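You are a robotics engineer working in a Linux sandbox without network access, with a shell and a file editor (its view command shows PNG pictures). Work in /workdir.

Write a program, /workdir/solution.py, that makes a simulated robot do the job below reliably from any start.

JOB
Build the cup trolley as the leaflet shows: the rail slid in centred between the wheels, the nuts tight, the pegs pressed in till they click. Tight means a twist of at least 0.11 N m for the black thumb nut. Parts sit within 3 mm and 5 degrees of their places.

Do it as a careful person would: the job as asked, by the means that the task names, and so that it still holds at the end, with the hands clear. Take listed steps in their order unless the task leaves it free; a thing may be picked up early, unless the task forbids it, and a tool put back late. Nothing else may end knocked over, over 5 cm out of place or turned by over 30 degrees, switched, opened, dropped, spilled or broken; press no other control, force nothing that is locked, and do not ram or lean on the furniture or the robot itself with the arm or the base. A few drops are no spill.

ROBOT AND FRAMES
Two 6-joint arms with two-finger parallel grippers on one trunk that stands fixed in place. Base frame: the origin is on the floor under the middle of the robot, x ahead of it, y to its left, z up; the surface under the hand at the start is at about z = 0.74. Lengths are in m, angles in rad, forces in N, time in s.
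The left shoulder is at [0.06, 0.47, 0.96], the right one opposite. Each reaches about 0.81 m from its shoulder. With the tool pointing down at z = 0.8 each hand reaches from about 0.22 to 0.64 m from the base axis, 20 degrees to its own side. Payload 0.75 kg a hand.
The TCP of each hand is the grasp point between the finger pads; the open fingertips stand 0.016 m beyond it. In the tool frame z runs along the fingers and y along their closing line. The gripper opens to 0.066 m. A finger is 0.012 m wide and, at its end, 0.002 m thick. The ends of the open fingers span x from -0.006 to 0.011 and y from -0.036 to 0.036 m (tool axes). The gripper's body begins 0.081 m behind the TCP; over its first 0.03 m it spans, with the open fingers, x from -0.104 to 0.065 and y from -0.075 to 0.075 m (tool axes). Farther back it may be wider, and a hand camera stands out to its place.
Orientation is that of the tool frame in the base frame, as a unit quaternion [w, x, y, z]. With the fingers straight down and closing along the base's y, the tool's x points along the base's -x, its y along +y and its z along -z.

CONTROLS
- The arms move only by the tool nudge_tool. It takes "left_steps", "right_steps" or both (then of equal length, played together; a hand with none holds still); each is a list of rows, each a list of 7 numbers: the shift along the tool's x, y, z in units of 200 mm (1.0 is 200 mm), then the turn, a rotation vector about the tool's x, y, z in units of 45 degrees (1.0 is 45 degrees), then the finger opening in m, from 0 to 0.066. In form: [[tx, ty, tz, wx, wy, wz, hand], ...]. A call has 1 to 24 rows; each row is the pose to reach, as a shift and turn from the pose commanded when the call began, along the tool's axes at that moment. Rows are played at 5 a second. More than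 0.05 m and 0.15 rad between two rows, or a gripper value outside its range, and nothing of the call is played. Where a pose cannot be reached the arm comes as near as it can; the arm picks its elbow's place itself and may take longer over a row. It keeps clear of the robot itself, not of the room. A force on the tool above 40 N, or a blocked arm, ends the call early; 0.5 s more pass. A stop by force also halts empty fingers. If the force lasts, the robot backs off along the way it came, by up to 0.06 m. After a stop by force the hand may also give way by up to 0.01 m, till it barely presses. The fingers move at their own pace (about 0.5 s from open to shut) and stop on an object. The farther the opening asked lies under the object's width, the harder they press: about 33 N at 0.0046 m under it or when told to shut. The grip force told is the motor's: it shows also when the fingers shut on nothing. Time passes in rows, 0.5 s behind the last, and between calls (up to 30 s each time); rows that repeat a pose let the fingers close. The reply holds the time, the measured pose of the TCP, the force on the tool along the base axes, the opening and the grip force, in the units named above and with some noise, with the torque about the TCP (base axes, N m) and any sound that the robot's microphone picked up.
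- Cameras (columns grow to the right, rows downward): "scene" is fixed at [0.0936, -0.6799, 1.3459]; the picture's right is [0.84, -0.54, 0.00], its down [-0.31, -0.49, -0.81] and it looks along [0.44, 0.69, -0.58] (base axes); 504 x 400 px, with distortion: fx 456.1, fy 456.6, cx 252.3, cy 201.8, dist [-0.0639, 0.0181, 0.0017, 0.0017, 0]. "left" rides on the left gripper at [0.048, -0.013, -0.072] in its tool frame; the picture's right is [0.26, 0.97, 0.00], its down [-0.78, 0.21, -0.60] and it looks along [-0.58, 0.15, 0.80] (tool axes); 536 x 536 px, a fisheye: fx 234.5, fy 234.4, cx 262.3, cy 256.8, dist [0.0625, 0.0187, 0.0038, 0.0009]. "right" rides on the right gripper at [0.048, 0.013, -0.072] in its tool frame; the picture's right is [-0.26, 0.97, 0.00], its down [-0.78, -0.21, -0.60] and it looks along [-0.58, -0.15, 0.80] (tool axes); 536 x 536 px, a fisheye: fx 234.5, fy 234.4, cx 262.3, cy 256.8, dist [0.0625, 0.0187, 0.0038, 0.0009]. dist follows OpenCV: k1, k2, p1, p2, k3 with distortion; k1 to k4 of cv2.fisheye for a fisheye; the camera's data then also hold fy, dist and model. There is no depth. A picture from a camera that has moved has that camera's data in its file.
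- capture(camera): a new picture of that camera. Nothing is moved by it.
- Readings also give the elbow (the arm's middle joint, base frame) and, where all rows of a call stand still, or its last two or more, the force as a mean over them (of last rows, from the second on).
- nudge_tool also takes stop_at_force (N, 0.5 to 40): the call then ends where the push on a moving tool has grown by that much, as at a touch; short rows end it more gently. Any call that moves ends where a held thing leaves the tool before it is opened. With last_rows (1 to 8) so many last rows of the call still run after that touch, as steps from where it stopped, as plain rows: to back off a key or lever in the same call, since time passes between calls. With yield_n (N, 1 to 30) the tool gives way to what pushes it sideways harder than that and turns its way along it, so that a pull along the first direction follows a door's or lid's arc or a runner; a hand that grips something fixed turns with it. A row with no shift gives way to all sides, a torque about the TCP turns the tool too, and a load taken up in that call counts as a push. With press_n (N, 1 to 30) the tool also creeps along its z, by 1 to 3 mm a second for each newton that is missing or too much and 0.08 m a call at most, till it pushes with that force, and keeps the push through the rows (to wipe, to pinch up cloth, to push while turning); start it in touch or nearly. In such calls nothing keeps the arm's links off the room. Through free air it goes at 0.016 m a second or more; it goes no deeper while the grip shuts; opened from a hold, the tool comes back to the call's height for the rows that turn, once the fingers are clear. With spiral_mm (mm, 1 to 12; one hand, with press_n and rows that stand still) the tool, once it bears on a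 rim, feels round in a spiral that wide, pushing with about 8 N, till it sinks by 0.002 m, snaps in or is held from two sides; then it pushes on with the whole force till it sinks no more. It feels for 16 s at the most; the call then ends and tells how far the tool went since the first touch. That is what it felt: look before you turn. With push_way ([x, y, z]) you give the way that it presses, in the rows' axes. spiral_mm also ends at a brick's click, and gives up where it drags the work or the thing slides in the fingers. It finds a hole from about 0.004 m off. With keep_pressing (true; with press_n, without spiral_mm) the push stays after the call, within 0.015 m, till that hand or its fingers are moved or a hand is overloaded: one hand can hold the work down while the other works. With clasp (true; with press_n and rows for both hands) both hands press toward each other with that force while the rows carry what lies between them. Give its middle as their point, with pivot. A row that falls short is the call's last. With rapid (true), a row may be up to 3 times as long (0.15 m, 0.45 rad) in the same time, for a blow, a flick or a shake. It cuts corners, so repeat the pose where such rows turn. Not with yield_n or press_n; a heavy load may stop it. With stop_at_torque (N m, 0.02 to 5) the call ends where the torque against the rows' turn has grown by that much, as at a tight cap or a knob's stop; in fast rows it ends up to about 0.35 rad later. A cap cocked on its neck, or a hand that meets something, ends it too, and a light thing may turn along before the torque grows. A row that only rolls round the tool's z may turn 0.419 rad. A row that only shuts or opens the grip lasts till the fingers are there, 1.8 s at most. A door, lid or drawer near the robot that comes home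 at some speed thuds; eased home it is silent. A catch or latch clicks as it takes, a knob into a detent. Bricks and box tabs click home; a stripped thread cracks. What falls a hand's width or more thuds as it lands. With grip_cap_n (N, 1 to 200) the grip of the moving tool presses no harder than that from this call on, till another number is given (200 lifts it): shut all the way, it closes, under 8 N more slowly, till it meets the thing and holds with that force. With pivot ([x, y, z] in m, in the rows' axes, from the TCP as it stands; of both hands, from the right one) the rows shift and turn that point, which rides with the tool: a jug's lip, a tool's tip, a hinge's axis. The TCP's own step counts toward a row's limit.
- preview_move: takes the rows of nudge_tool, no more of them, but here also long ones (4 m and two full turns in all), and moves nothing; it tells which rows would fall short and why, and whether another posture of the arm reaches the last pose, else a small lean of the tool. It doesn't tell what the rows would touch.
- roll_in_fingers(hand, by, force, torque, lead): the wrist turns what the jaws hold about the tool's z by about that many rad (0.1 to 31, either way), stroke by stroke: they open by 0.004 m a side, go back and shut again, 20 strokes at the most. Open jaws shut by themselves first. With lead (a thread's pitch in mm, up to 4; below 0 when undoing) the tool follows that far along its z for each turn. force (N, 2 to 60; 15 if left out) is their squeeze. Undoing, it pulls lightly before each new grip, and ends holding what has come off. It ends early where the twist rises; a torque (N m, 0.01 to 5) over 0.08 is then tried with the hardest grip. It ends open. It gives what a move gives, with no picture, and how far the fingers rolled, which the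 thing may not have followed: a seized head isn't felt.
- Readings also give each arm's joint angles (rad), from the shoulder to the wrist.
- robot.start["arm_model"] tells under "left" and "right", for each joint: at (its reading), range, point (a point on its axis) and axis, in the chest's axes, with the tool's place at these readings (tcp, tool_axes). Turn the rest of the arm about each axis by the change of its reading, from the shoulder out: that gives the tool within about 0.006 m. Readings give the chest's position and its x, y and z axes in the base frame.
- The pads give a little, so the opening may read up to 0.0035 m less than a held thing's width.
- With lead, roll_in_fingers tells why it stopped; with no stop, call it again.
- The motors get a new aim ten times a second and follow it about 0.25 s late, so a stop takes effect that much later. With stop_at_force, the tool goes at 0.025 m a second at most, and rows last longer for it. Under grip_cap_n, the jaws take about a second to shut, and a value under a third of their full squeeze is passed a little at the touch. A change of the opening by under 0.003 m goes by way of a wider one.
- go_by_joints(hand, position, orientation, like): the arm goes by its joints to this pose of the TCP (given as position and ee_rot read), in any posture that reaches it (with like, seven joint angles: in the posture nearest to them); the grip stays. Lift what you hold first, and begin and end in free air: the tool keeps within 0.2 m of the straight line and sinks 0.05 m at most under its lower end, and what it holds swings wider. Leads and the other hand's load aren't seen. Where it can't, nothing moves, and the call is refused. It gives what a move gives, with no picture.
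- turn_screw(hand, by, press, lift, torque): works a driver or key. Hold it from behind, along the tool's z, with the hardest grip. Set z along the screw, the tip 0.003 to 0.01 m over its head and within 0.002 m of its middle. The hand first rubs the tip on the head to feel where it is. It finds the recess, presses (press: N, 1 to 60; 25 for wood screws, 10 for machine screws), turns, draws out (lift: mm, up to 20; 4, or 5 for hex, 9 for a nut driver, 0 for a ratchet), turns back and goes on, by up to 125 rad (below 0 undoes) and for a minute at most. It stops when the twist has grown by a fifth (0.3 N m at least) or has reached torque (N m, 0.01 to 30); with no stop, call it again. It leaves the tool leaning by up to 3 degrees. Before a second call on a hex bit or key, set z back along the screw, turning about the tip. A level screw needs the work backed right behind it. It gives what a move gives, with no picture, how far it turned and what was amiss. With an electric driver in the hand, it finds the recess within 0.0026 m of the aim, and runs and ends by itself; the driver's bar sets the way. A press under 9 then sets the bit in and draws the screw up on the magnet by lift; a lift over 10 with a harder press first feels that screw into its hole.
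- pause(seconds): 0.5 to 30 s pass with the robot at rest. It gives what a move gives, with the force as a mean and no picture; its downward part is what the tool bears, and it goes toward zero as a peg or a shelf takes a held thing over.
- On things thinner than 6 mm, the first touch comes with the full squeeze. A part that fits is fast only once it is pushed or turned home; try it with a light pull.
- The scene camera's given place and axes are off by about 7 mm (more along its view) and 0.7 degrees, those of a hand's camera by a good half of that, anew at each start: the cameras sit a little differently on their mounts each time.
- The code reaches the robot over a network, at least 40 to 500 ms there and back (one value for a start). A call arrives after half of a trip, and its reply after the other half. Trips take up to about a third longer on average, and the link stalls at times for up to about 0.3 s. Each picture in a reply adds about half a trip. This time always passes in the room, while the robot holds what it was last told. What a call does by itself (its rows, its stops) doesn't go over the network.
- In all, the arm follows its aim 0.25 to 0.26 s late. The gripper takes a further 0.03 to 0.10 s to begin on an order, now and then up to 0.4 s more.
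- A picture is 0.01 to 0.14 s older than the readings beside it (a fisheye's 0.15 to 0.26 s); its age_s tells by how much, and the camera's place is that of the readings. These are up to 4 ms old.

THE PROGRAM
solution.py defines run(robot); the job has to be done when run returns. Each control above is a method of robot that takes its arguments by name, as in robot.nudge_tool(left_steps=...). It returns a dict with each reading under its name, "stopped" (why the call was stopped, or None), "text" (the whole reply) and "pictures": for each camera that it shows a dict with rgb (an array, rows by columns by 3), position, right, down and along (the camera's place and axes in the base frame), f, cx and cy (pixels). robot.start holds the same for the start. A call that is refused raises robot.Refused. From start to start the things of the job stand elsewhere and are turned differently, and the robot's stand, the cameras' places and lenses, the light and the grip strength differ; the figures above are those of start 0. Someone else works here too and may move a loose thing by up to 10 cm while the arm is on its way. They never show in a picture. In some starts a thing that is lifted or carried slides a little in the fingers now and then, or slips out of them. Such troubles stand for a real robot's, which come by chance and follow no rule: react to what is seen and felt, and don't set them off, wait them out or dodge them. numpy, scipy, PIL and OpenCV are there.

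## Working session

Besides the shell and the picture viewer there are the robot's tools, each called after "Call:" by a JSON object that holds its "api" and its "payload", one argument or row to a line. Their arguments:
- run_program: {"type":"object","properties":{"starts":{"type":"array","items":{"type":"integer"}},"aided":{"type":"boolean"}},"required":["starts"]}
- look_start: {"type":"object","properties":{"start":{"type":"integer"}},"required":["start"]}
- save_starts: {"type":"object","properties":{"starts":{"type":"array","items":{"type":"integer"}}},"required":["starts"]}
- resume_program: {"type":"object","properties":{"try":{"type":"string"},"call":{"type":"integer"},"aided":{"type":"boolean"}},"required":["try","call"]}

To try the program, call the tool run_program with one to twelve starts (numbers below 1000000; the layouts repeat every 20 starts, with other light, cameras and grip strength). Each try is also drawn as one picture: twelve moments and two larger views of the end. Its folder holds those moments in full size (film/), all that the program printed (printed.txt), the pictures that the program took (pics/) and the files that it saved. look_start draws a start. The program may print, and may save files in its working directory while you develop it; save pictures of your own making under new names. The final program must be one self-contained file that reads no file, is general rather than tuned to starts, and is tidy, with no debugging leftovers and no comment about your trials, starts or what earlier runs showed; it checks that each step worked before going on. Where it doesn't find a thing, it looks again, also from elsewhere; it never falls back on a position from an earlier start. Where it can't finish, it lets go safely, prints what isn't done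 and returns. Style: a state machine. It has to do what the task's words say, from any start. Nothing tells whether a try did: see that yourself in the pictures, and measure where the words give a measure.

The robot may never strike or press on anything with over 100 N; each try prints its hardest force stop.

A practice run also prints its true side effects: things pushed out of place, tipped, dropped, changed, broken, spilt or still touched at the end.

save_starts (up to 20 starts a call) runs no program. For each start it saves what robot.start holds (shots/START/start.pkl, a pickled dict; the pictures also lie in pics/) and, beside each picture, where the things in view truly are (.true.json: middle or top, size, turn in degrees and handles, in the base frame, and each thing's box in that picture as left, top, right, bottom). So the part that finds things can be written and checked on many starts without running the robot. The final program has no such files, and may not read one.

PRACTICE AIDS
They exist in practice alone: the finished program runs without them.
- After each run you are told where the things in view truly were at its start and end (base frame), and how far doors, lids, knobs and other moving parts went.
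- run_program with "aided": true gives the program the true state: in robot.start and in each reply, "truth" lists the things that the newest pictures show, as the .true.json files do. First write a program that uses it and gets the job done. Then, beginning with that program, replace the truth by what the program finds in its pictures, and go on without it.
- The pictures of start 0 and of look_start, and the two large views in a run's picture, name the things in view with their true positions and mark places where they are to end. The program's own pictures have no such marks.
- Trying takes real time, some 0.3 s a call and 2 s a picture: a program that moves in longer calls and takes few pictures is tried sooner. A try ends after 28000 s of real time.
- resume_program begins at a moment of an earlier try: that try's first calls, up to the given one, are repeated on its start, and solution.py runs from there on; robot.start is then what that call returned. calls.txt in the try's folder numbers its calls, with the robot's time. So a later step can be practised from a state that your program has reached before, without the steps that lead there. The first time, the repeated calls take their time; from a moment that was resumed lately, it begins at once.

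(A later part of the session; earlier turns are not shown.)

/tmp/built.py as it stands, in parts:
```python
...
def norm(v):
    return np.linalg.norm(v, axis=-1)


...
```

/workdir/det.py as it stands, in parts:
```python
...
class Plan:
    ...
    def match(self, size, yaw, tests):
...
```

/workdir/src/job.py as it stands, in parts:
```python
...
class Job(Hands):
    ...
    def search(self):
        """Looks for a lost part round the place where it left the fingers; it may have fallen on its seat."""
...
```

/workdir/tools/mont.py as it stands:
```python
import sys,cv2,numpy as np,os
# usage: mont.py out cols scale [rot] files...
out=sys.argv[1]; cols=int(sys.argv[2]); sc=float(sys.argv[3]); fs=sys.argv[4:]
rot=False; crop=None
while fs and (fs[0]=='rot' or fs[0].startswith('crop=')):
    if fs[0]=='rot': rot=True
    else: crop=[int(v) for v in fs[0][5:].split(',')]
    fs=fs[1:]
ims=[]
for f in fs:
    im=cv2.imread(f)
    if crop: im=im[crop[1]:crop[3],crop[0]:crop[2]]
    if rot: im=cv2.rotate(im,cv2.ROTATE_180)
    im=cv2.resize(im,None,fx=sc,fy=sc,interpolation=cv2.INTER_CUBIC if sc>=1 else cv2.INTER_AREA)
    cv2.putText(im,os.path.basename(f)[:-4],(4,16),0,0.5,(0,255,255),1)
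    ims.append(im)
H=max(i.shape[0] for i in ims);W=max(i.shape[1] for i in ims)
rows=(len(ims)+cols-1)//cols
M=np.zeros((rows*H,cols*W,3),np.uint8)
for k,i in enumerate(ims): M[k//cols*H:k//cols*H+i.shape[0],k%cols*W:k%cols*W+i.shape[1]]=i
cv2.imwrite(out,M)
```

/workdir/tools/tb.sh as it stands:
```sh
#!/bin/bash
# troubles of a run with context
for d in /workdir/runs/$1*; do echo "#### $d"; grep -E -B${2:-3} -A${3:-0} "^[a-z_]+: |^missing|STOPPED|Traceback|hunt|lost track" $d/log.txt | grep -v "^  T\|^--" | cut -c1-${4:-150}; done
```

Call:
{"api": "run_program", "payload": {
  "starts": [63,64,68,69,73,74,75,77,78,79],
  "aided": true
}}

```text
start 63: the program ran to its end; ended at 1389 s after 703 calls; force stops 0; side effects: none; picture: runs/031_start63/film.png
truly, at the start (base frame, m): black axle plate middle [0.494, 0.004, 0.768], turned -86.0 degrees; aluminium spacer middle [0.453, -0.111, 0.744], turned 146.0 degrees; white rail wheel middle [0.46, -0.163, 0.748], turned -81.0 degrees; aluminium spacer middle [0.378, -0.321, 0.744], turned -46.0 degrees; white rail wheel middle [0.479, -0.235, 0.748], turned -84.0 degrees; aluminium spacer middle [0.343, -0.227, 0.744], turned 129.0 degrees; white rail wheel middle [0.449, -0.324, 0.748], turned -118.0 degrees; aluminium spacer middle [0.362, 0.028, 0.744], turned -19.0 degrees; white rail wheel middle [0.543, -0.227, 0.748], turned -125.0 degrees; slotted aluminium rail middle [0.389, -0.15, 0.75], turned -93.0 degrees; blue trolley deck middle [0.517, 0.272, 0.752], turned 164.0 degrees; cork cup pad middle [0.267, -0.142, 0.748], turned 49.0 degrees; black thumb nut middle [0.404, 0.236, 0.747], turned -77.0 degrees; black thumb nut middle [0.291, 0.096, 0.747], turned -125.0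 degrees; black thumb nut middle [0.299, 0.149, 0.747], turned -129.0 degrees; black thumb nut middle [0.434, 0.118, 0.747], turned -33.0 degrees
truly, at the end (base frame, m): black axle plate middle [0.311, 0.056, 0.768], turned -80.0 degrees; white rail wheel middle [0.347, 0.005, 0.769], turned -161.0 degrees; aluminium spacer middle [0.296, -0.004, 0.756], turned -23.0 degrees; white rail wheel middle [0.295, -0.004, 0.769], turned -71.0 degrees; slotted aluminium rail middle [0.311, 0.056, 0.768], turned -80.0 degrees; blue trolley deck middle [0.312, 0.055, 0.79], turned 100.0 degrees; cork cup pad middle [0.312, 0.056, 0.799], turned 62.0 degrees; black thumb nut middle [0.346, 0.005, 0.797], turned -14.0 degrees; black thumb nut middle [0.276, 0.106, 0.797], turned -47.0 degrees; black thumb nut middle [0.296, -0.004, 0.797], turned -46.0 degrees; black thumb nut middle [0.327, 0.115, 0.797], turned 41.0 degrees; yellow cup peg middle [0.338, 0.024, 0.81], turned -133.0 degrees; yellow cup peg middle [0.326, 0.094, 0.81], turned -109.0 degrees; yellow cup peg middle [0.272, 0.048, 0.81], turned 13.0 degrees; new red seal middle [0.362, 0.385, 0.747], turned -90.0 degrees; new clear chamber middle [0.452, 0.38, 0.764], turned -90.0 degrees
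done ['deck'] cpu 144 wall 2765

start 64: the program ran to its end; ended at 1198 s after 666 calls; force stops 0; side effects: none; picture: runs/031_start64/film.png
truly, at the start (base frame, m): black axle plate middle [0.531, -0.06, 0.768], turned -173.0 degrees; aluminium spacer middle [0.469, -0.407, 0.744], turned -45.0 degrees; white rail wheel middle [0.488, -0.21, 0.748], turned -118.0 degrees; aluminium spacer middle [0.431, -0.209, 0.744], turned 119.0 degrees; white rail wheel middle [0.566, -0.162, 0.748], turned -89.0 degrees; aluminium spacer middle [0.634, -0.404, 0.744], turned 176.0 degrees; white rail wheel middle [0.556, -0.322, 0.748], turned -66.0 degrees; aluminium spacer middle [0.622, -0.242, 0.744], turned 137.0 degrees; white rail wheel middle [0.623, -0.172, 0.748], turned -112.0 degrees; slotted aluminium rail middle [0.332, -0.289, 0.75], turned -119.0 degrees; blue trolley deck middle [0.557, 0.162, 0.752], turned 83.0 degrees; cork cup pad middle [0.303, -0.025, 0.748], turned -113.0 degrees; black thumb nut middle [0.402, 0.178, 0.747], turned -71.0 degrees; black thumb nut middle [0.391, 0.076, 0.747], turned -73.0 degrees; black thumb nut middle [0.44, 0.105, 0.747], turned -101.0 degrees; black thumb nut middle [0.474, 0.04, 0.747], turned -168.0 degrees
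truly, at the end (base frame, m): black axle plate middle [0.326, -0.064, 0.768], turned -97.0 degrees; white rail wheel middle [0.359, -0.012, 0.769], turned -160.0 degrees; white rail wheel middle [0.294, -0.117, 0.769], turned -16.0 degrees; aluminium spacer middle [0.294, -0.117, 0.756], turned -136.0 degrees; white rail wheel middle [0.307, -0.006, 0.769], turned -34.0 degrees; aluminium spacer middle [0.345, -0.123, 0.756], turned 152.0 degrees; white rail wheel middle [0.345, -0.123, 0.769], turned -178.0 degrees; slotted aluminium rail middle [0.326, -0.064, 0.768], turned -97.0 degrees; blue trolley deck middle [0.326, -0.065, 0.79], turned 83.0 degrees; cork cup pad middle [0.327, -0.065, 0.799], turned -115.0 degrees; black thumb nut middle [0.359, -0.012, 0.797], turned 7.0 degrees; black thumb nut middle [0.308, -0.006, 0.797], turned 9.0 degrees; black thumb nut middle [0.345, -0.123, 0.797], turned -22.0 degrees; black thumb nut middle [0.294, -0.117, 0.797], turned 7.0 degrees; yellow cup peg middle [0.286, -0.06, 0.81], turned -36.0 degrees; yellow cup peg middle [0.342, -0.103, 0.811], turned -47.0 degrees
done [] cpu 92 wall 2341

start 68: the program ran to its end; ended at 1335 s after 456 calls; force stops 0; side effects: none; picture: runs/031_start68/film.png
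truly, at the start (base frame, m): black axle plate middle [0.478, -0.096, 0.768], turned -90.0 degrees; aluminium spacer middle [0.557, -0.099, 0.744], turned -82.0 degrees; white rail wheel middle [0.568, -0.178, 0.748], turned -113.0 degrees; aluminium spacer middle [0.443, 0.012, 0.744], turned 57.0 degrees; white rail wheel middle [0.468, -0.319, 0.748], turned -87.0 degrees; aluminium spacer middle [0.293, -0.165, 0.744], turned 108.0 degrees; white rail wheel middle [0.529, -0.361, 0.748], turned -100.0 degrees; aluminium spacer middle [0.574, -0.281, 0.744], turned 84.0 degrees; white rail wheel middle [0.671, -0.167, 0.748], turned -88.0 degrees; slotted aluminium rail middle [0.335, -0.298, 0.75], turned -122.0 degrees; blue trolley deck middle [0.563, 0.125, 0.752], turned 5.0 degrees; cork cup pad middle [0.33, -0.095, 0.748], turned 40.0 degrees; black thumb nut middle [0.335, 0.219, 0.747], turned -120.0 degrees; black thumb nut middle [0.394, 0.155, 0.747], turned -105.0 degrees; black thumb nut middle [0.552, -0.011, 0.747], turned -92.0 degrees; black thumb nut middle [0.348, -0.024, 0.747], turned -110.0 degrees
truly, at the end (base frame, m): black axle plate middle [0.334, -0.083, 0.768], turned -61.0 degrees; aluminium spacer middle [0.383, -0.12, 0.756], turned -69.0 degrees; white rail wheel middle [0.338, -0.145, 0.769], turned -90.0 degrees; aluminium spacer middle [0.338, -0.145, 0.756], turned 59.0 degrees; white rail wheel middle [0.284, -0.047, 0.769], turned -55.0 degrees; aluminium spacer middle [0.329, -0.022, 0.756], turned 109.0 degrees; white rail wheel middle [0.329, -0.022, 0.769], turned -62.0 degrees; aluminium spacer middle [0.284, -0.047, 0.756], turned 129.0 degrees; white rail wheel middle [0.402, -0.145, 0.753], turned 45.0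 degrees; slotted aluminium rail middle [0.335, -0.298, 0.75], turned -122.0 degrees; blue trolley deck middle [0.563, 0.125, 0.752], turned 5.0 degrees; cork cup pad middle [0.514, -0.242, 0.748], turned 25.0 degrees; black thumb nut middle [0.335, 0.219, 0.747], turned -120.0 degrees; black thumb nut middle [0.394, 0.155, 0.747], turned -105.0 degrees; black thumb nut middle [0.552, -0.011, 0.747], turned -92.0 degrees; black thumb nut middle [0.394, -0.342, 0.747], turned -154.0 degrees
recover ['wheels', 'clear', 'clear', 'survey', 'survey', 'survey'] cpu 293 wall 1868

start 69: the program ran to its end; ended at 1367 s after 705 calls; force stops 0; side effects: none; picture: runs/031_start69/film.png
truly, at the start (base frame, m): black axle plate middle [0.443, -0.059, 0.768], turned 171.0 degrees; aluminium spacer middle [0.416, -0.321, 0.744], turned 73.0 degrees; white rail wheel middle [0.383, -0.221, 0.748], turned -68.0 degrees; aluminium spacer middle [0.275, -0.112, 0.744], turned 45.0 degrees; white rail wheel middle [0.452, -0.148, 0.748], turned -87.0 degrees; aluminium spacer middle [0.408, -0.367, 0.744], turned -100.0 degrees; white rail wheel middle [0.454, -0.214, 0.748], turned -62.0 degrees; aluminium spacer middle [0.564, -0.294, 0.744], turned -67.0 degrees; white rail wheel middle [0.585, -0.2, 0.748], turned -94.0 degrees; slotted aluminium rail middle [0.288, -0.261, 0.75], turned -88.0 degrees; blue trolley deck middle [0.523, 0.141, 0.752], turned -90.0 degrees; cork cup pad middle [0.258, -0.017, 0.748], turned -119.0 degrees; black thumb nut middle [0.395, 0.297, 0.747], turned -99.0 degrees; black thumb nut middle [0.284, 0.081, 0.747], turned -73.0 degrees; black thumb nut middle [0.328, 0.038, 0.747], turned -77.0 degrees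; black thumb nut middle [0.328, 0.109, 0.747], turned -141.0 degrees
truly, at the end (base frame, m): black axle plate middle [0.314, 0.06, 0.768], turned 131.0 degrees; aluminium spacer middle [0.33, 0.001, 0.756], turned 105.0 degrees; white rail wheel middle [0.33, 0.001, 0.769], turned -22.0 degrees; white rail wheel middle [0.257, 0.086, 0.769], turned -22.0 degrees; aluminium spacer middle [0.258, 0.086, 0.756], turned -16.0 degrees; slotted aluminium rail middle [0.314, 0.06, 0.768], turned -49.0 degrees; blue trolley deck middle [0.313, 0.06, 0.79], turned -49.0 degrees; cork cup pad middle [0.313, 0.06, 0.799], turned -41.0 degrees; black thumb nut middle [0.37, 0.035, 0.797], turned -16.0 degrees; black thumb nut middle [0.33, 0.001, 0.797], turned 34.0 degrees; black thumb nut middle [0.257, 0.086, 0.797], turned 24.0 degrees; black thumb nut middle [0.297, 0.12, 0.797], turned -55.0 degrees; yellow cup peg middle [0.275, 0.073, 0.81], turned -82.0 degrees; yellow cup peg middle [0.321, 0.019, 0.81], turned -61.0 degrees; yellow cup peg middle [0.345, 0.086, 0.81], turned 40.0 degrees; chrome chamber top middle [0.307, 0.465, 0.747], turned -90.0 degrees
done [] cpu 89 wall 2675

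start 73: the program ran to its end; ended at 747 s after 341 calls; force stops 0; side effects: none; picture: runs/031_start73/film.png
truly, at the start (base frame, m): black axle plate middle [0.483, -0.122, 0.768], turned -91.0 degrees; aluminium spacer middle [0.409, -0.238, 0.744], turned 144.0 degrees; white rail wheel middle [0.596, -0.184, 0.748], turned -113.0 degrees; aluminium spacer middle [0.283, -0.19, 0.744], turned -143.0 degrees; white rail wheel middle [0.53, -0.262, 0.748], turned -105.0 degrees; aluminium spacer middle [0.345, -0.449, 0.744], turned 90.0 degrees; white rail wheel middle [0.484, -0.404, 0.748], turned -60.0 degrees; aluminium spacer middle [0.415, -0.313, 0.744], turned -137.0 degrees; white rail wheel middle [0.507, -0.32, 0.748], turned -81.0 degrees; slotted aluminium rail middle [0.355, -0.298, 0.75], turned -88.0 degrees; blue trolley deck middle [0.567, 0.159, 0.752], turned 14.0 degrees; cork cup pad middle [0.336, 0.244, 0.748], turned -69.0 degrees; black thumb nut middle [0.358, 0.114, 0.747], turned -81.0 degrees; black thumb nut middle [0.546, -0.007, 0.747], turned -83.0 degrees; black thumb nut middle [0.441, 0.057, 0.747], turned -80.0 degrees; black thumb nut middle [0.378, -0.122, 0.747], turned -65.0 degrees
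truly, at the end (base frame, m): black axle plate middle [0.463, -0.169, 0.768], turned -102.0 degrees; aluminium spacer middle [0.449, -0.109, 0.756], turned 162.0 degrees; white rail wheel middle [0.477, -0.229, 0.769], turned 51.0 degrees; aluminium spacer middle [0.499, -0.119, 0.756], turned -163.0 degrees; white rail wheel middle [0.426, -0.219, 0.769], turned -69.0 degrees; white rail wheel middle [0.5, -0.12, 0.769], turned -76.0 degrees; white rail wheel middle [0.449, -0.109, 0.769], turned -56.0 degrees; slotted aluminium rail middle [0.463, -0.169, 0.768], turned -102.0 degrees; blue trolley deck middle [0.567, 0.159, 0.752], turned 14.0 degrees; cork cup pad middle [0.336, 0.244, 0.748], turned -69.0 degrees; black thumb nut middle [0.358, 0.114, 0.747], turned -81.0 degrees; black thumb nut middle [0.546, -0.007, 0.747], turned -83.0 degrees; black thumb nut middle [0.441, 0.057, 0.747], turned -80.0 degrees; black thumb nut middle [0.378, -0.122, 0.747], turned -65.0 degrees; yellow cup peg middle [0.352, 0.003, 0.774], turned -63.0 degrees; yellow cup peg middle [0.366, -0.025, 0.774], turned -63.0 degrees
recover ['deck', 'deck', 'deck', 'deck', 'deck', 'deck'] cpu 149 wall 1260

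start 74: the program ran to its end; ended at 1364 s after 731 calls; force stops 1, the hardest at 40 N; side effects: none; picture: runs/031_start74/film.png
truly, at the start (base frame, m): black axle plate middle [0.477, -0.096, 0.768], turned -98.0 degrees; aluminium spacer middle [0.491, 0.031, 0.744], turned 118.0 degrees; white rail wheel middle [0.666, -0.081, 0.748], turned -69.0 degrees; aluminium spacer middle [0.599, -0.31, 0.744], turned 157.0 degrees; white rail wheel middle [0.504, -0.245, 0.748], turned -56.0 degrees; aluminium spacer middle [0.599, 0.051, 0.744], turned 39.0 degrees; white rail wheel middle [0.693, -0.287, 0.748], turned -89.0 degrees; aluminium spacer middle [0.616, -0.072, 0.744], turned -167.0 degrees; white rail wheel middle [0.615, -0.161, 0.748], turned -69.0 degrees; slotted aluminium rail middle [0.359, -0.229, 0.75], turned -98.0 degrees; blue trolley deck middle [0.617, 0.197, 0.752], turned -124.0 degrees; cork cup pad middle [0.418, 0.08, 0.748], turned -106.0 degrees; black thumb nut middle [0.424, 0.165, 0.747], turned 173.0 degrees; black thumb nut middle [0.455, 0.236, 0.747], turned -62.0 degrees; black thumb nut middle [0.556, 0.031, 0.747], turned 90.0 degrees; black thumb nut middle [0.366, -0.016, 0.747], turned 67.0 degrees
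truly, at the end (base frame, m): black axle plate middle [0.402, -0.006, 0.768], turned -74.0 degrees; aluminium spacer middle [0.362, 0.04, 0.756], turned -163.0 degrees; white rail wheel middle [0.362, 0.04, 0.769], turned -4.0 degrees; white rail wheel middle [0.393, -0.068, 0.769], turned 24.0 degrees; aluminium spacer middle [0.393, -0.067, 0.756], turned -131.0 degrees; slotted aluminium rail middle [0.402, -0.006, 0.768], turned -74.0 degrees; blue trolley deck middle [0.402, -0.007, 0.79], turned -74.0 degrees; cork cup pad middle [0.402, -0.007, 0.799], turned -113.0 degrees; black thumb nut middle [0.362, 0.04, 0.797], turned -111.0 degrees; black thumb nut middle [0.411, 0.054, 0.797], turned 46.0 degrees; black thumb nut middle [0.442, -0.053, 0.797], turned 175.0 degrees; black thumb nut middle [0.393, -0.067, 0.797], turned 174.0 degrees; yellow cup peg middle [0.442, 0.004, 0.81], turned -44.0 degrees; yellow cup peg middle [0.392, -0.047, 0.81], turned -123.0 degrees; yellow cup peg middle [0.373, 0.022, 0.81], turned -92.0 degrees; chrome chamber top middle [0.407, 0.465, 0.747], turned -90.0 degrees
done ['deck'] cpu 100 wall 2532

start 75: the program ran to its end; ended at 1561 s after 719 calls; force stops 0; side effects: none; picture: runs/031_start75/film.png
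truly, at the start (base frame, m): black axle plate middle [0.589, -0.073, 0.768], turned 99.0 degrees; aluminium spacer middle [0.303, -0.005, 0.744], turned -170.0 degrees; white rail wheel middle [0.493, -0.126, 0.748], turned 49.0 degrees; aluminium spacer middle [0.554, -0.363, 0.744], turned -45.0 degrees; white rail wheel middle [0.453, -0.337, 0.748], turned -109.0 degrees; aluminium spacer middle [0.547, -0.435, 0.744], turned 33.0 degrees; white rail wheel middle [0.543, -0.3, 0.748], turned -102.0 degrees; aluminium spacer middle [0.31, -0.092, 0.744], turned -129.0 degrees; white rail wheel middle [0.58, -0.227, 0.748], turned -64.0 degrees; slotted aluminium rail middle [0.355, -0.246, 0.75], turned -118.0 degrees; blue trolley deck middle [0.575, 0.2, 0.752], turned -172.0 degrees; cork cup pad middle [0.371, -0.057, 0.748], turned -175.0 degrees; black thumb nut middle [0.523, 0.077, 0.747], turned -121.0 degrees; black thumb nut middle [0.386, 0.081, 0.747], turned -91.0 degrees; black thumb nut middle [0.444, 0.139, 0.747], turned -126.0 degrees; black thumb nut middle [0.5, 0.007, 0.747], turned -128.0 degrees
truly, at the end (base frame, m): black axle plate middle [0.355, -0.015, 0.768], turned 123.0 degrees; aluminium spacer middle [0.303, 0.018, 0.756], turned 177.0 degrees; white rail wheel middle [0.364, -0.076, 0.769], turned 66.0 degrees; white rail wheel middle [0.302, 0.018, 0.769], turned -66.0 degrees; aluminium spacer middle [0.364, -0.076, 0.756], turned -144.0 degrees; slotted aluminium rail middle [0.355, -0.015, 0.768], turned -57.0 degrees; blue trolley deck middle [0.355, -0.015, 0.79], turned 123.0 degrees; cork cup pad middle [0.355, -0.015, 0.799], turned -173.0 degrees; black thumb nut middle [0.407, -0.048, 0.797], turned -40.0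 degrees; black thumb nut middle [0.346, 0.046, 0.797], turned 77.0 degrees; black thumb nut middle [0.303, 0.018, 0.797], turned -56.0 degrees; black thumb nut middle [0.364, -0.076, 0.797], turned -1.0 degrees; yellow cup peg middle [0.392, -0.034, 0.81], turned -119.0 degrees; yellow cup peg middle [0.353, 0.026, 0.81], turned -88.0 degrees; yellow cup peg middle [0.321, -0.038, 0.81], turned -146.0 degrees; cracked chamber middle [0.352, 0.505, 0.764], turned -90.0 degrees
done ['set_plate'] cpu 139 wall 2788

start 77: the program ran to its end; ended at 1545 s after 793 calls; force stops 0; side effects: none; picture: runs/031_start77/film.png
truly, at the start (base frame, m): black axle plate middle [0.438, -0.264, 0.768], turned -93.0 degrees; aluminium spacer middle [0.41, -0.38, 0.744], turned 55.0 degrees; white rail wheel middle [0.568, -0.143, 0.748], turned -124.0 degrees; aluminium spacer middle [0.422, -0.127, 0.744], turned -145.0 degrees; white rail wheel middle [0.482, -0.138, 0.748], turned -92.0 degrees; aluminium spacer middle [0.516, -0.303, 0.744], turned -151.0 degrees; white rail wheel middle [0.623, -0.345, 0.748], turned -104.0 degrees; aluminium spacer middle [0.502, -0.405, 0.744], turned 159.0 degrees; white rail wheel middle [0.53, -0.242, 0.748], turned -93.0 degrees; slotted aluminium rail middle [0.31, -0.312, 0.75], turned -83.0 degrees; blue trolley deck middle [0.563, 0.035, 0.752], turned -124.0 degrees; cork cup pad middle [0.355, -0.068, 0.748], turned 171.0 degrees; black thumb nut middle [0.439, 0.248, 0.747], turned -112.0 degrees; black thumb nut middle [0.445, 0.163, 0.747], turned -20.0 degrees; black thumb nut middle [0.425, 0.085, 0.747], turned -94.0 degrees; black thumb nut middle [0.422, -0.01, 0.747], turned -80.0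 degrees
truly, at the end (base frame, m): black axle plate middle [0.321, -0.084, 0.768], turned -73.0 degrees; white rail wheel middle [0.313, -0.145, 0.769], turned -100.0 degrees; white rail wheel middle [0.33, -0.022, 0.769], turned -118.0 degrees; white rail wheel middle [0.362, -0.13, 0.769], turned 134.0 degrees; white rail wheel middle [0.28, -0.038, 0.769], turned -28.0 degrees; slotted aluminium rail middle [0.321, -0.083, 0.768], turned -73.0 degrees; blue trolley deck middle [0.321, -0.083, 0.79], turned 107.0 degrees; cork cup pad middle [0.321, -0.083, 0.799], turned -167.0 degrees; black thumb nut middle [0.33, -0.022, 0.797], turned -51.0 degrees; black thumb nut middle [0.362, -0.13, 0.797], turned 54.0 degrees; black thumb nut middle [0.28, -0.037, 0.797], turned -17.0 degrees; black thumb nut middle [0.313, -0.145, 0.797], turned -29.0 degrees; yellow cup peg middle [0.33, -0.043, 0.811], turned -119.0 degrees; yellow cup peg middle [0.351, -0.112, 0.81], turned 2.0 degrees; yellow cup peg middle [0.282, -0.095, 0.81], turned -125.0 degrees; new red seal middle [0.412, 0.335, 0.747], turned -90.0 degrees
done ['deck', 'pegs'] cpu 141 wall 3120

start 78: the program ran to its end; ended at 1316 s after 679 calls; force stops 0; side effects: none; picture: runs/031_start78/film.png
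truly, at the start (base frame, m): black axle plate middle [0.325, -0.029, 0.768], turned -169.0 degrees; aluminium spacer middle [0.36, -0.371, 0.744], turned -88.0 degrees; white rail wheel middle [0.415, -0.155, 0.748], turned -106.0 degrees; aluminium spacer middle [0.522, -0.269, 0.744], turned 62.0 degrees; white rail wheel middle [0.463, -0.236, 0.748], turned -66.0 degrees; aluminium spacer middle [0.443, -0.295, 0.744], turned -126.0 degrees; white rail wheel middle [0.552, -0.325, 0.748], turned -94.0 degrees; aluminium spacer middle [0.456, -0.078, 0.744], turned -31.0 degrees; white rail wheel middle [0.479, -0.165, 0.748], turned -63.0 degrees; slotted aluminium rail middle [0.318, -0.21, 0.75], turned -116.0 degrees; blue trolley deck middle [0.518, 0.131, 0.752], turned -96.0 degrees; cork cup pad middle [0.54, -0.077, 0.748], turned 56.0 degrees; black thumb nut middle [0.321, 0.285, 0.747], turned -68.0 degrees; black thumb nut middle [0.395, 0.239, 0.747], turned -82.0 degrees; black thumb nut middle [0.317, 0.094, 0.747], turned -107.0 degrees; black thumb nut middle [0.479, 0.023, 0.747], turned -156.0 degrees
truly, at the end (base frame, m): black axle plate middle [0.292, 0.011, 0.768], turned 134.0 degrees; aluminium spacer middle [0.235, 0.033, 0.756], turned -49.0 degrees; white rail wheel middle [0.272, 0.069, 0.769], turned -109.0 degrees; white rail wheel middle [0.313, -0.047, 0.769], turned 35.0 degrees; aluminium spacer middle [0.313, -0.047, 0.756], turned -104.0 degrees; white rail wheel middle [0.235, 0.033, 0.769], turned -37.0 degrees; slotted aluminium rail middle [0.291, 0.012, 0.768], turned -46.0 degrees; blue trolley deck middle [0.292, 0.011, 0.79], turned -45.0 degrees; cork cup pad middle [0.292, 0.011, 0.799], turned 82.0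 degrees; black thumb nut middle [0.235, 0.033, 0.797], turned 0.0 degrees; black thumb nut middle [0.272, 0.069, 0.797], turned -19.0 degrees; black thumb nut middle [0.313, -0.047, 0.797], turned -111.0 degrees; black thumb nut middle [0.35, -0.011, 0.797], turned -73.0 degrees; yellow cup peg middle [0.253, 0.022, 0.81], turned -49.0 degrees; yellow cup peg middle [0.302, -0.028, 0.811], turned -55.0 degrees; yellow cup peg middle [0.322, 0.04, 0.81], turned -141.0 degrees
done [] cpu 77 wall 2527

start 79: the program ran to its end; ended at 1278 s after 736 calls; force stops 0; side effects: none; picture: runs/031_start79/film.png
truly, at the start (base frame, m): black axle plate middle [0.514, -0.02, 0.768], turned -131.0 degrees; aluminium spacer middle [0.383, -0.004, 0.744], turned 16.0 degrees; white rail wheel middle [0.45, -0.165, 0.748], turned -74.0 degrees; aluminium spacer middle [0.237, 0.028, 0.744], turned 14.0 degrees; white rail wheel middle [0.407, -0.228, 0.748], turned 104.0 degrees; aluminium spacer middle [0.348, -0.097, 0.744], turned -56.0 degrees; white rail wheel middle [0.544, -0.265, 0.748], turned -61.0 degrees; aluminium spacer middle [0.578, -0.161, 0.744], turned 90.0 degrees; white rail wheel middle [0.52, -0.178, 0.748], turned -83.0 degrees; slotted aluminium rail middle [0.303, -0.223, 0.75], turned 89.0 degrees; blue trolley deck middle [0.504, 0.198, 0.752], turned 93.0 degrees; cork cup pad middle [0.269, -0.057, 0.748], turned 149.0 degrees; black thumb nut middle [0.287, 0.124, 0.747], turned -72.0 degrees; black thumb nut middle [0.353, 0.106, 0.747], turned -52.0 degrees; black thumb nut middle [0.286, 0.08, 0.747], turned -123.0 degrees; black thumb nut middle [0.338, -0.033, 0.747], turned -68.0 degrees
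truly, at the end (base frame, m): black axle plate middle [0.355, 0.069, 0.768], turned -107.0 degrees; white rail wheel middle [0.363, 0.008, 0.769], turned -152.0 degrees; white rail wheel middle [0.313, 0.023, 0.769], turned 118.0 degrees; aluminium spacer middle [0.314, 0.023, 0.756], turned -54.0 degrees; aluminium spacer middle [0.363, 0.008, 0.756], turned 118.0 degrees; slotted aluminium rail middle [0.355, 0.071, 0.768], turned 73.0 degrees; blue trolley deck middle [0.355, 0.069, 0.79], turned 73.0 degrees; cork cup pad middle [0.355, 0.069, 0.799], turned -148.0 degrees; black thumb nut middle [0.313, 0.023, 0.797], turned -25.0 degrees; black thumb nut middle [0.347, 0.13, 0.797], turned 46.0 degrees; black thumb nut middle [0.363, 0.008, 0.797], turned -86.0 degrees; black thumb nut middle [0.396, 0.115, 0.797], turned 33.0 degrees; yellow cup peg middle [0.364, 0.029, 0.81], turned -163.0 degrees; yellow cup peg middle [0.385, 0.097, 0.811], turned -142.0 degrees; yellow cup peg middle [0.316, 0.081, 0.81], turned -18.0 degrees; new clear chamber middle [0.452, 0.38, 0.764], turned -90.0 degrees
done ['tighten'] cpu 106 wall 2522
```

```bash
cd /workdir; tools/tb.sh 031_start68 9 2 170 | head -90; tools/tb.sh 031_start73 5 0 170 | head -30; sort -k2 -n mem.log | tail -1;  tail -200 mem.log | sort -k2 -n | tail -1
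```

```text
#### /workdir/runs/031_start68
 L174 r wheel 0.79 [-1.5  0.1 -0. ]
   at [-0.2 -1.   0.2]
 L178 r wheel 0.37 [15.9  1.9 -0.1]
 L182 r plate 0.75 [-0.8 -0.1  0.1] held 0.39 [ 0.2 -0.  -0.2 -0.   0.   0. ] w34.9
   sunk 3.9 [-0.1 -0.4]
   sunk 3.8 [ 1.7 -0.6]
   down [ 2.  -1.3  4.7]
 L190 r plate 0.75 [-0.1  0.1 -0. ]
   seat 0.14 [ 0.  -0.   0.1]
wheels: the wheel isn't on its seat
== 190 recover t 476
== 192 search t 481
 L194 r plate 0.76 [ 0.6  0.6 -0.1]
 L196 r plate 0.79 [ 0.5 -0.5  0.2]
 L198 r plate 0.83 [-0.2  0.1 -0.2]
   hunt wheel 0.61 [-81.3 -30.1   5.8] [ -8.1 -36.8  28.9]
== 198 survey t 494
   peg 1.00
   peg 0.96
   peg 0.94
== 219 set_plate t 548
== 219 clear t 548
 take wheel [ 406.9 -141.1] right cost 1.1 tilt 0 head -88
 L222 r wheel 0.00 [-0.3  1.2  0. ]
clear: the wheel isn't where it was
== 222 recover t 584
   peg 1.00
   peg 0.97
   peg 0.95
== 245 set_plate t 640
== 245 clear t 640
 take wheel [ 407.  -141.1] right cost 1.1 tilt 0 head -88
 L248 r wheel 0.00 [-0.7  0.1 -0. ]
clear: the wheel isn't where it was
== 248 recover t 675
== 250 survey t 681
   peg 1.00
   peg 0.96
   peg 0.95
missing ['wheel']
   peg 1.00
   peg 0.98
   peg 0.94
missing ['wheel']
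   peg 1.00
   peg 0.98
   peg 0.98
missing ['wheel']
survey: can't find the wheel
== 314 recover t 872
== 314 search t 872
 L317 r plate 0.83 [-0.2 -0.3 -0.1]
 L319 r plate 0.83 [0.2 0.3 0. ]
 L321 r plate 0.80 [-0.   0.1  0. ]
   hunt wheel 0.58 [-82.4 -30.3   6.4] [ -1.3 -35.4   0. ]
== 321 survey t 909
   peg 1.00
   peg 0.96
   peg 0.94
missing ['wheel']
   peg 1.00
   peg 0.97
   peg 0.95
missing ['wheel']
   peg 0.99
   peg 0.99
   peg 0.97
missing ['wheel']
survey: can't find the wheel
== 385 recover t 1102
== 385 search t 1102
 L388 r plate 0.80 [-0.2 -0.3 -0.1]
 L390 r plate 0.82 [0.1 0.3 0.1]
 L392 r plate 0.81 [-0. -0. -0.]
   hunt wheel 0.56 [-82.5 -30.5   6. ] [ -1.7 -35.3   0. ]
== 392 survey t 1138
   peg 1.00
   peg 0.98
   peg 0.97
missing ['wheel']
   peg 1.00
   peg 0.98
   peg 0.94
missing ['wheel']
   peg 1.00
   peg 1.00
   peg 0.99
missing ['wheel']
survey: can't find the wheel
#### /workdir/runs/031_start73
   rail 0.82 -41.0
 L211 r plate 0.80 [0.1 0.  0. ]
   rail 0.84 0.1
== 211 deck t 414
deck: no way to bring the deck
 L237 r plate 0.81 [0.1 0.3 0.1]
   rail 0.83 0.0
== 237 deck t 480
deck: no way to bring the deck
 L263 r plate 0.78 [0.1 0.4 0. ]
   rail 0.83 -0.0
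== 263 deck t 546
deck: no way to bring the deck
 L289 r plate 0.78 [0.2 0.2 0.1]
   rail 0.85 -0.1
== 289 deck t 613
deck: no way to bring the deck
 L315 r plate 0.81 [0.2 0.1 0.1]
   rail 0.86 -0.0
== 315 deck t 679
deck: no way to bring the deck
 L341 r plate 0.81 [ 0.2 -0.1  0.1]
   rail 0.83 -0.1
== 341 deck t 747
deck: no way to bring the deck
15:31:01 3970 1.27 13
16:38:53 3188 0.71 21
```

```bash
cd /workdir; for s in 63 74 75 77 79; do tools/tb.sh 031_start$s 8 2 170; done
```

```text
#### /workdir/runs/031_start63
 take deck [525.9 270.9] left cost 0.0 tilt 0 head 7
 L262 l deck 0.87 [-1.7 -1.2  0.3]
   at [ 0.1 -0.   0.2]
 L267 l deck 0.81 [ 0.2  0.  -0.2]
 L269 l held 0.84 [-0.   0.   0.1 -0.   0.   0. ] w38.7 T plate[320,54,28]y-69t0 rail[320,54,28]y-69t1 deck[518,272,59]y164t0
 L271 l plate 0.81 [ 0.7 -1.  -0.1] held 0.83 [ 0.  -0.1  3.5  0.2  0.2 -0.2] w38.7 T plate[320,54,28]y-69t0 rail[320,54,28]y-69t1 deck[384,54,74]y111t0
 L273 l held 0.87 [ 0.1  0.1  0.2 -0.1 -0.2  0.1] w38.7 T plate[320,54,28]y-69t0 rail[320,54,28]y-69t1 deck[321,54,75]y111t0
STOPPED 276 stopped in row 7 (left hand): the held thing left the tool; the commanded pose is now the measured one
deck: the deck slipped out of the fingers
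== 276 recover t 581
== 278 search t 584
 L281 l plate 0.00 [-1.7  1.2 -0.5]
 L283 l plate 0.00 [ 1.3 -1.8  0.5]
 L285 l plate 0.00 [1.1 0.4 0.9]
   hunt deck 0.70 [ 0.4  0.3 38.1] [ 0.2 -0.3 -0.9]
== 285 deck t 594
#### /workdir/runs/031_start74
   rail 0.83 -0.2
== 255 deck t 515
 take deck [618.3 198.1] left cost 2.8 tilt 18 head -23
 L258 l deck 0.65 [-0.4 -2.1  0.3]
   at [ 0.1 -0.1  0.8]
 L262 l deck 0.67 [-0.5  0.7 -0.2]
 L264 l held 0.82 [-0.1  0.1  0.1  0.1 -0.1  0. ] w39.3 T plate[406,-12,28]y-72t0 rail[406,-11,28]y-72t1 deck[617,198,55]y-124t0
STOPPED 265 stopped in row 6 (left hand): the force on the tool passed its limit at 40 N (the readings are from after the stop); the commanded pose is now the measured on
deck: the arm was stopped on its way
== 265 recover t 534
#### /workdir/runs/031_start75
 L71 r nut 0.95 [-0.8 -0.1  0. ]
== 71 set_plate t 186
 take plate [592.3 -78.4] right cost 26.8 tilt 18 head -13
 L73 r plate 0.81 [0.2 0.2 0.1]
   at [0.5 0.2 0.1]
 L77 r plate 0.82 [-0.4 -0.6  0.1]
 L81 r plate 0.00 [ 3.7 -1.2 -3.9]
set_plate: the plate isn't where it was put
== 81 recover t 206
#### /workdir/runs/031_start77
 L219 r plate 0.83 [ 0.2 -0.4  0.1]
   rail 0.91 -41.6
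 L225 r plate 0.81 [0.  0.3 0.1]
   rail 0.91 -0.4
== 225 deck t 460
 take deck [563.7  37.5] left cost 6.7 tilt 31 head -23
 L229 l deck 0.00 [  5.3  -8.7 -12.3]
deck: the deck isn't where it was
== 229 recover t 471
   sunk 0.0 [0.1 0.8]
   sunk -0.1 [2.1 1.7]
   sunk 0.0 [-1.2 -0.1]
 L666 r plate 0.79 [-0.1 -0.3  0.1] held 0.84 [ 1.  -0.1 -0.4  0.   1.9 -0. ] w10.5
   sunk 1.6 [-0.7  0.7]
   sunk 1.1 [-0.9  0.5]
   sunk -0.0 [-0.4  1.4]
 L672 r plate 0.81 [ 0.6  0.6 -0.4] held 0.83 [ 1.3 -0.  -0.5  0.2  2.5 -0. ] w10.5
pegs: the peg doesn't go in
== 673 recover t 1284
#### /workdir/runs/031_start79
   nut 0.19 [-0.3 -0.1  3.9] [0.9 0.6 1.1] tighten: the nut isn't on its stud
== 584 recover t 1011
== 586 search t 1015
 L589 l plate 0.75 [-0.2 -0.9 -0.3]
 L591 l plate 0.83 [-0.3 -0.7 -0.2]
 L593 l plate 0.73 [ 0.4  0.1 -0.1]
   hunt nut 0.80 [-55.6 -25.4  55.1] [   0.6   -1.1 -119.4]
== 593 tighten t 1027
```

```bash
cd /workdir; grep -B2 -A3 "^ L174" runs/031_start68/log.txt | cut -c1-200; python3 tools/mont.py v/a.png 3 0.6 runs/031_start68/o_174.png runs/031_start68/o_178.png runs/031_start68/o_182.png
```

```text
  T plate[334,-83,28]y-61t0 spacer[383,-120,16]y-69t0 wheel[338,-145,29]y-90t0 spacer[338,-145,16]y59t0 wheel[284,-47,29]y-55t0 spacer[329,-22,16]y109t0 wheel[329,-22,29]y-62t0 spacer[284,-47,16]y129t
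 take wheel [ 678.  -165.8] right cost 9.4 tilt 37 head 7
 L174 r wheel 0.79 [-1.5  0.1 -0. ]
   at [-0.2 -1.   0.2]
 L178 r wheel 0.37 [15.9  1.9 -0.1]
 L182 r plate 0.75 [-0.8 -0.1  0.1] held 0.39 [ 0.2 -0.  -0.2 -0.   0.   0. ] w34.9
```

View /workdir/v/a.png

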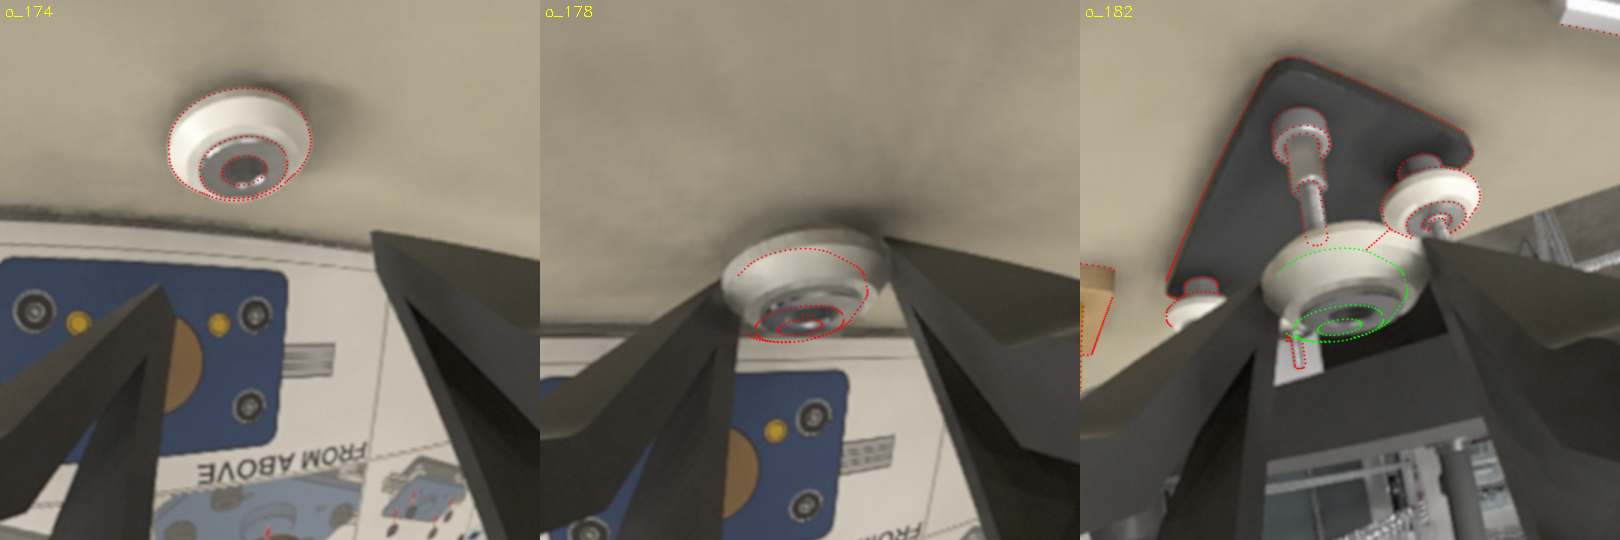

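```bash
cd /workdir; export PYTHONPATH=$PYTHONPATH:/workdir/tools; ls runs/031_start68/state* | tr '\n' ' '; cat > tools/hs.py <<'E'
import re,glob,sys,numpy as np,collections
H=collections.defaultdict(list); G=collections.defaultdict(list)
for f in sorted(sum([glob.glob(f'/workdir/runs/{r}*/log.txt') for r in sys.argv[1:]],[])):
    kind=None; k=9
    for l in open(f):
        m=re.match(r' take (\w+) .*tilt (\d+)',l)
        if m: kind=m[1]; tilt=int(m[2]); k=0; continue
        m=re.match(r' L(\d+) . ',l)
        if not m: continue
        k+=1
        if k==2:
            g=re.search(kind+r' (\d\.\d\d) \[(.*?)\]',l)
            if g: d=np.array(g[2].split(),float); G[kind].append((float(g[1]),np.hypot(*d[:2]).round(1),tilt,f[-13:-8],m[1]))
        h=re.search(r'held (\d\.\d\d) \[(.*?)\]',l)
        if h: d=np.array(h[2].split(),float); H[kind].append((float(h[1]),np.linalg.norm(d[:3]).round(1),tilt,f[-13:-8],m[1]))
for name,D in (('grip',G),('held',H)):
  for k,v in D.items():
    print(name,k,len(v),np.percentile([x[0] for x in v],[5,50]).round(2),'low',[tuple(map(str,x)) for x in sorted(v)[:4]],'far',[tuple(map(str,x)) for x in sorted(v,key=lambda x:-x[1])[:3]])
E
python3 tools/hs.py 027 031 | tr -d "'"
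```

```text
runs/031_start68/state104.pkl runs/031_start68/state121.pkl runs/031_start68/state137.pkl runs/031_start68/state155.pkl runs/031_start68/state172.pkl runs/031_start68/state190.pkl runs/031_start68/state192.pkl runs/031_start68/state198.pkl runs/031_start68/state219.pkl runs/031_start68/state222.pkl runs/031_start68/state224.pkl runs/031_start68/state24.pkl runs/031_start68/state245.pkl runs/031_start68/state248.pkl runs/031_start68/state250.pkl runs/031_start68/state314.pkl runs/031_start68/state321.pkl runs/031_start68/state37.pkl runs/031_start68/state385.pkl runs/031_start68/state392.pkl runs/031_start68/state456.pkl runs/031_start68/state48.pkl runs/031_start68/state57.pkl runs/031_start68/state73.pkl runs/031_start68/state88.pkl grip nut 82 [0.59 0.82] low [(0.5, 3.2, 0, art79, 291), (0.53, 1.7, 10, art79, 53), (0.58, 4.9, 18, art35, 67), (0.59, 0.4, 0, art63, 440)] far [(0.58, 4.9, 18, art35, 67), (0.82, 3.8, 0, art78, 507), (0.5, 3.2, 0, art79, 291)]
grip plate 19 [0.76 0.84] low [(0.75, 0.5, 0, art68, 53), (0.76, 0.1, 0, art30, 49), (0.76, 0.3, 10, art79, 68), (0.79, 0.8, 0, art37, 68)] far [(0.88, 1.7, 0, art36, 44), (0.82, 0.9, 18, art69, 63), (0.79, 0.8, 0, art37, 68)]
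grip spacer 76 [0.43 0.72] low [(0.38, 6.7, 18, art31, 95), (0.39, 1.6, 0, art63, 44), (0.41, 2.3, 10, art79, 139), (0.42, 1.4, 0, art78, 98)] far [(0.38, 6.7, 18, art31, 95), (0.61, 3.8, 18, art36, 69), (0.61, 3.6, 0, art63, 127)]
grip wheel 67 [0.56 0.67] low [(0.37, 16.0, 37, art68, 178), (0.49, 1.5, 0, art75, 182), (0.51, 0.2, 0, art75, 231), (0.55, 0.7, 0, art36, 156)] far [(0.37, 16.0, 37, art68, 178), (0.65, 5.6, 10, art37, 188), (0.61, 2.5, 0, art77, 147)]
grip rail 15 [0.64 0.81] low [(0.58, 1.5, 0, art79, 225), (0.66, 0.2, 0, art75, 247), (0.71, 1.4, 0, art30, 213), (0.76, 0.5, 0, art78, 181)] far [(0.89, 1.6, 0, art35, 268), (0.85, 1.5, 0, art63, 233), (0.58, 1.5, 0, art79, 225)]
grip deck 16 [0.63 0.76] low [(0.6, 1.5, 31, art37, 263), (0.64, 0.4, 18, art77, 264), (0.67, 0.9, 18, art74, 262), (0.71, 0.9, 10, art35, 302)] far [(0.74, 1.5, 18, art30, 248), (0.6, 1.5, 31, art37, 263), (0.86, 1.5, 0, art79, 268)]
grip pad 22 [0.63 0.86] low [(0.62, 1.8, 0, art79, 664), (0.63, 1.5, 0, art75, 41), (0.71, 0.6, 0, art68, 42), (0.77, 1.4, 18, art37, 699)] far [(0.86, 1.8, 0, art30, 604), (0.62, 1.8, 0, art79, 664), (0.85, 1.7, 18, art78, 609)]
grip peg 40 [0.67 0.8 ] low [(0.56, 1.6, 0, art69, 686), (0.64, 3.2, 18, art30, 636), (0.67, 1.3, 0, art78, 644), (0.68, 0.5, 0, art75, 686)] far [(0.64, 3.2, 18, art30, 636), (0.81, 3.2, 0, art63, 684), (0.86, 3.1, 18, art64, 648)]
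held spacer 74 [0.64 0.86] low [(0.4, 2.2, 0, art79, 81), (0.43, 0.2, 0, art78, 101), (0.49, 0.9, 0, art63, 154), (0.57, 0.3, 18, art31, 98)] far [(0.79, 3.0, 18, art36, 72), (0.82, 2.9, 0, art68, 66), (0.68, 2.6, 10, art79, 142)]
held wheel 67 [0.64 0.74] low [(0.39, 0.3, 37, art68, 182), (0.44, 0.7, 31, art79, 177), (0.45, 1.9, 31, art79, 180), (0.63, 0.0, 18, art36, 143)] far [(0.79, 3.5, 0, art73, 155), (0.74, 2.7, 25, art79, 157), (0.74, 2.3, 10, art37, 191)]
held rail 92 [0.68 0.78] low [(0.64, 0.4, 0, art30, 217), (0.64, 1.1, 0, art79, 241), (0.65, 0.3, 0, art63, 247), (0.65, 1.3, 0, art75, 251)] far [(0.85, 1.6, 0, art37, 239), (0.74, 1.5, 0, art30, 230), (0.73, 1.5, 0, art32, 237)]
held deck 60 [0.69 0.79] low [(0.64, 0.2, 18, art77, 266), (0.67, 0.1, 18, art77, 275), (0.68, 0.1, 25, art37, 308), (0.69, 0.4, 18, art77, 269)] far [(0.83, 3.5, 0, art63, 271), (0.76, 0.7, 31, art37, 265), (0.79, 0.6, 25, art37, 305)]
held nut 55 [0.79 0.89] low [(0.7, 0.5, 0, art79, 389), (0.76, 0.4, 0, art63, 444), (0.78, 0.2, 0, art79, 295), (0.79, 0.1, 0, art64, 508)] far [(0.94, 2.1, 0, art69, 434), (0.82, 1.6, 0, art74, 481), (0.85, 1.1, 0, art63, 526)]
held pad 13 [0.93 0.97] low [(0.92, 0.2, 0, art64, 591), (0.93, 0.1, 10, art74, 666), (0.93, 0.1, 18, art37, 702), (0.95, 0.6, 10, art63, 614)] far [(0.97, 1.6, 0, art79, 667), (0.98, 0.8, 0, art30, 607), (0.98, 0.8, 0, art31, 613)]
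held peg 92 [0.7  0.83] low [(0.63, 1.4, 0, art69, 693), (0.65, 0.6, 0, art79, 684), (0.66, 0.4, 0, art31, 652), (0.67, 0.4, 0, art69, 689)] far [(0.84, 4.6, 18, art30, 639), (0.85, 4.6, 18, art64, 651), (0.91, 2.6, 10, art77, 646)]
```

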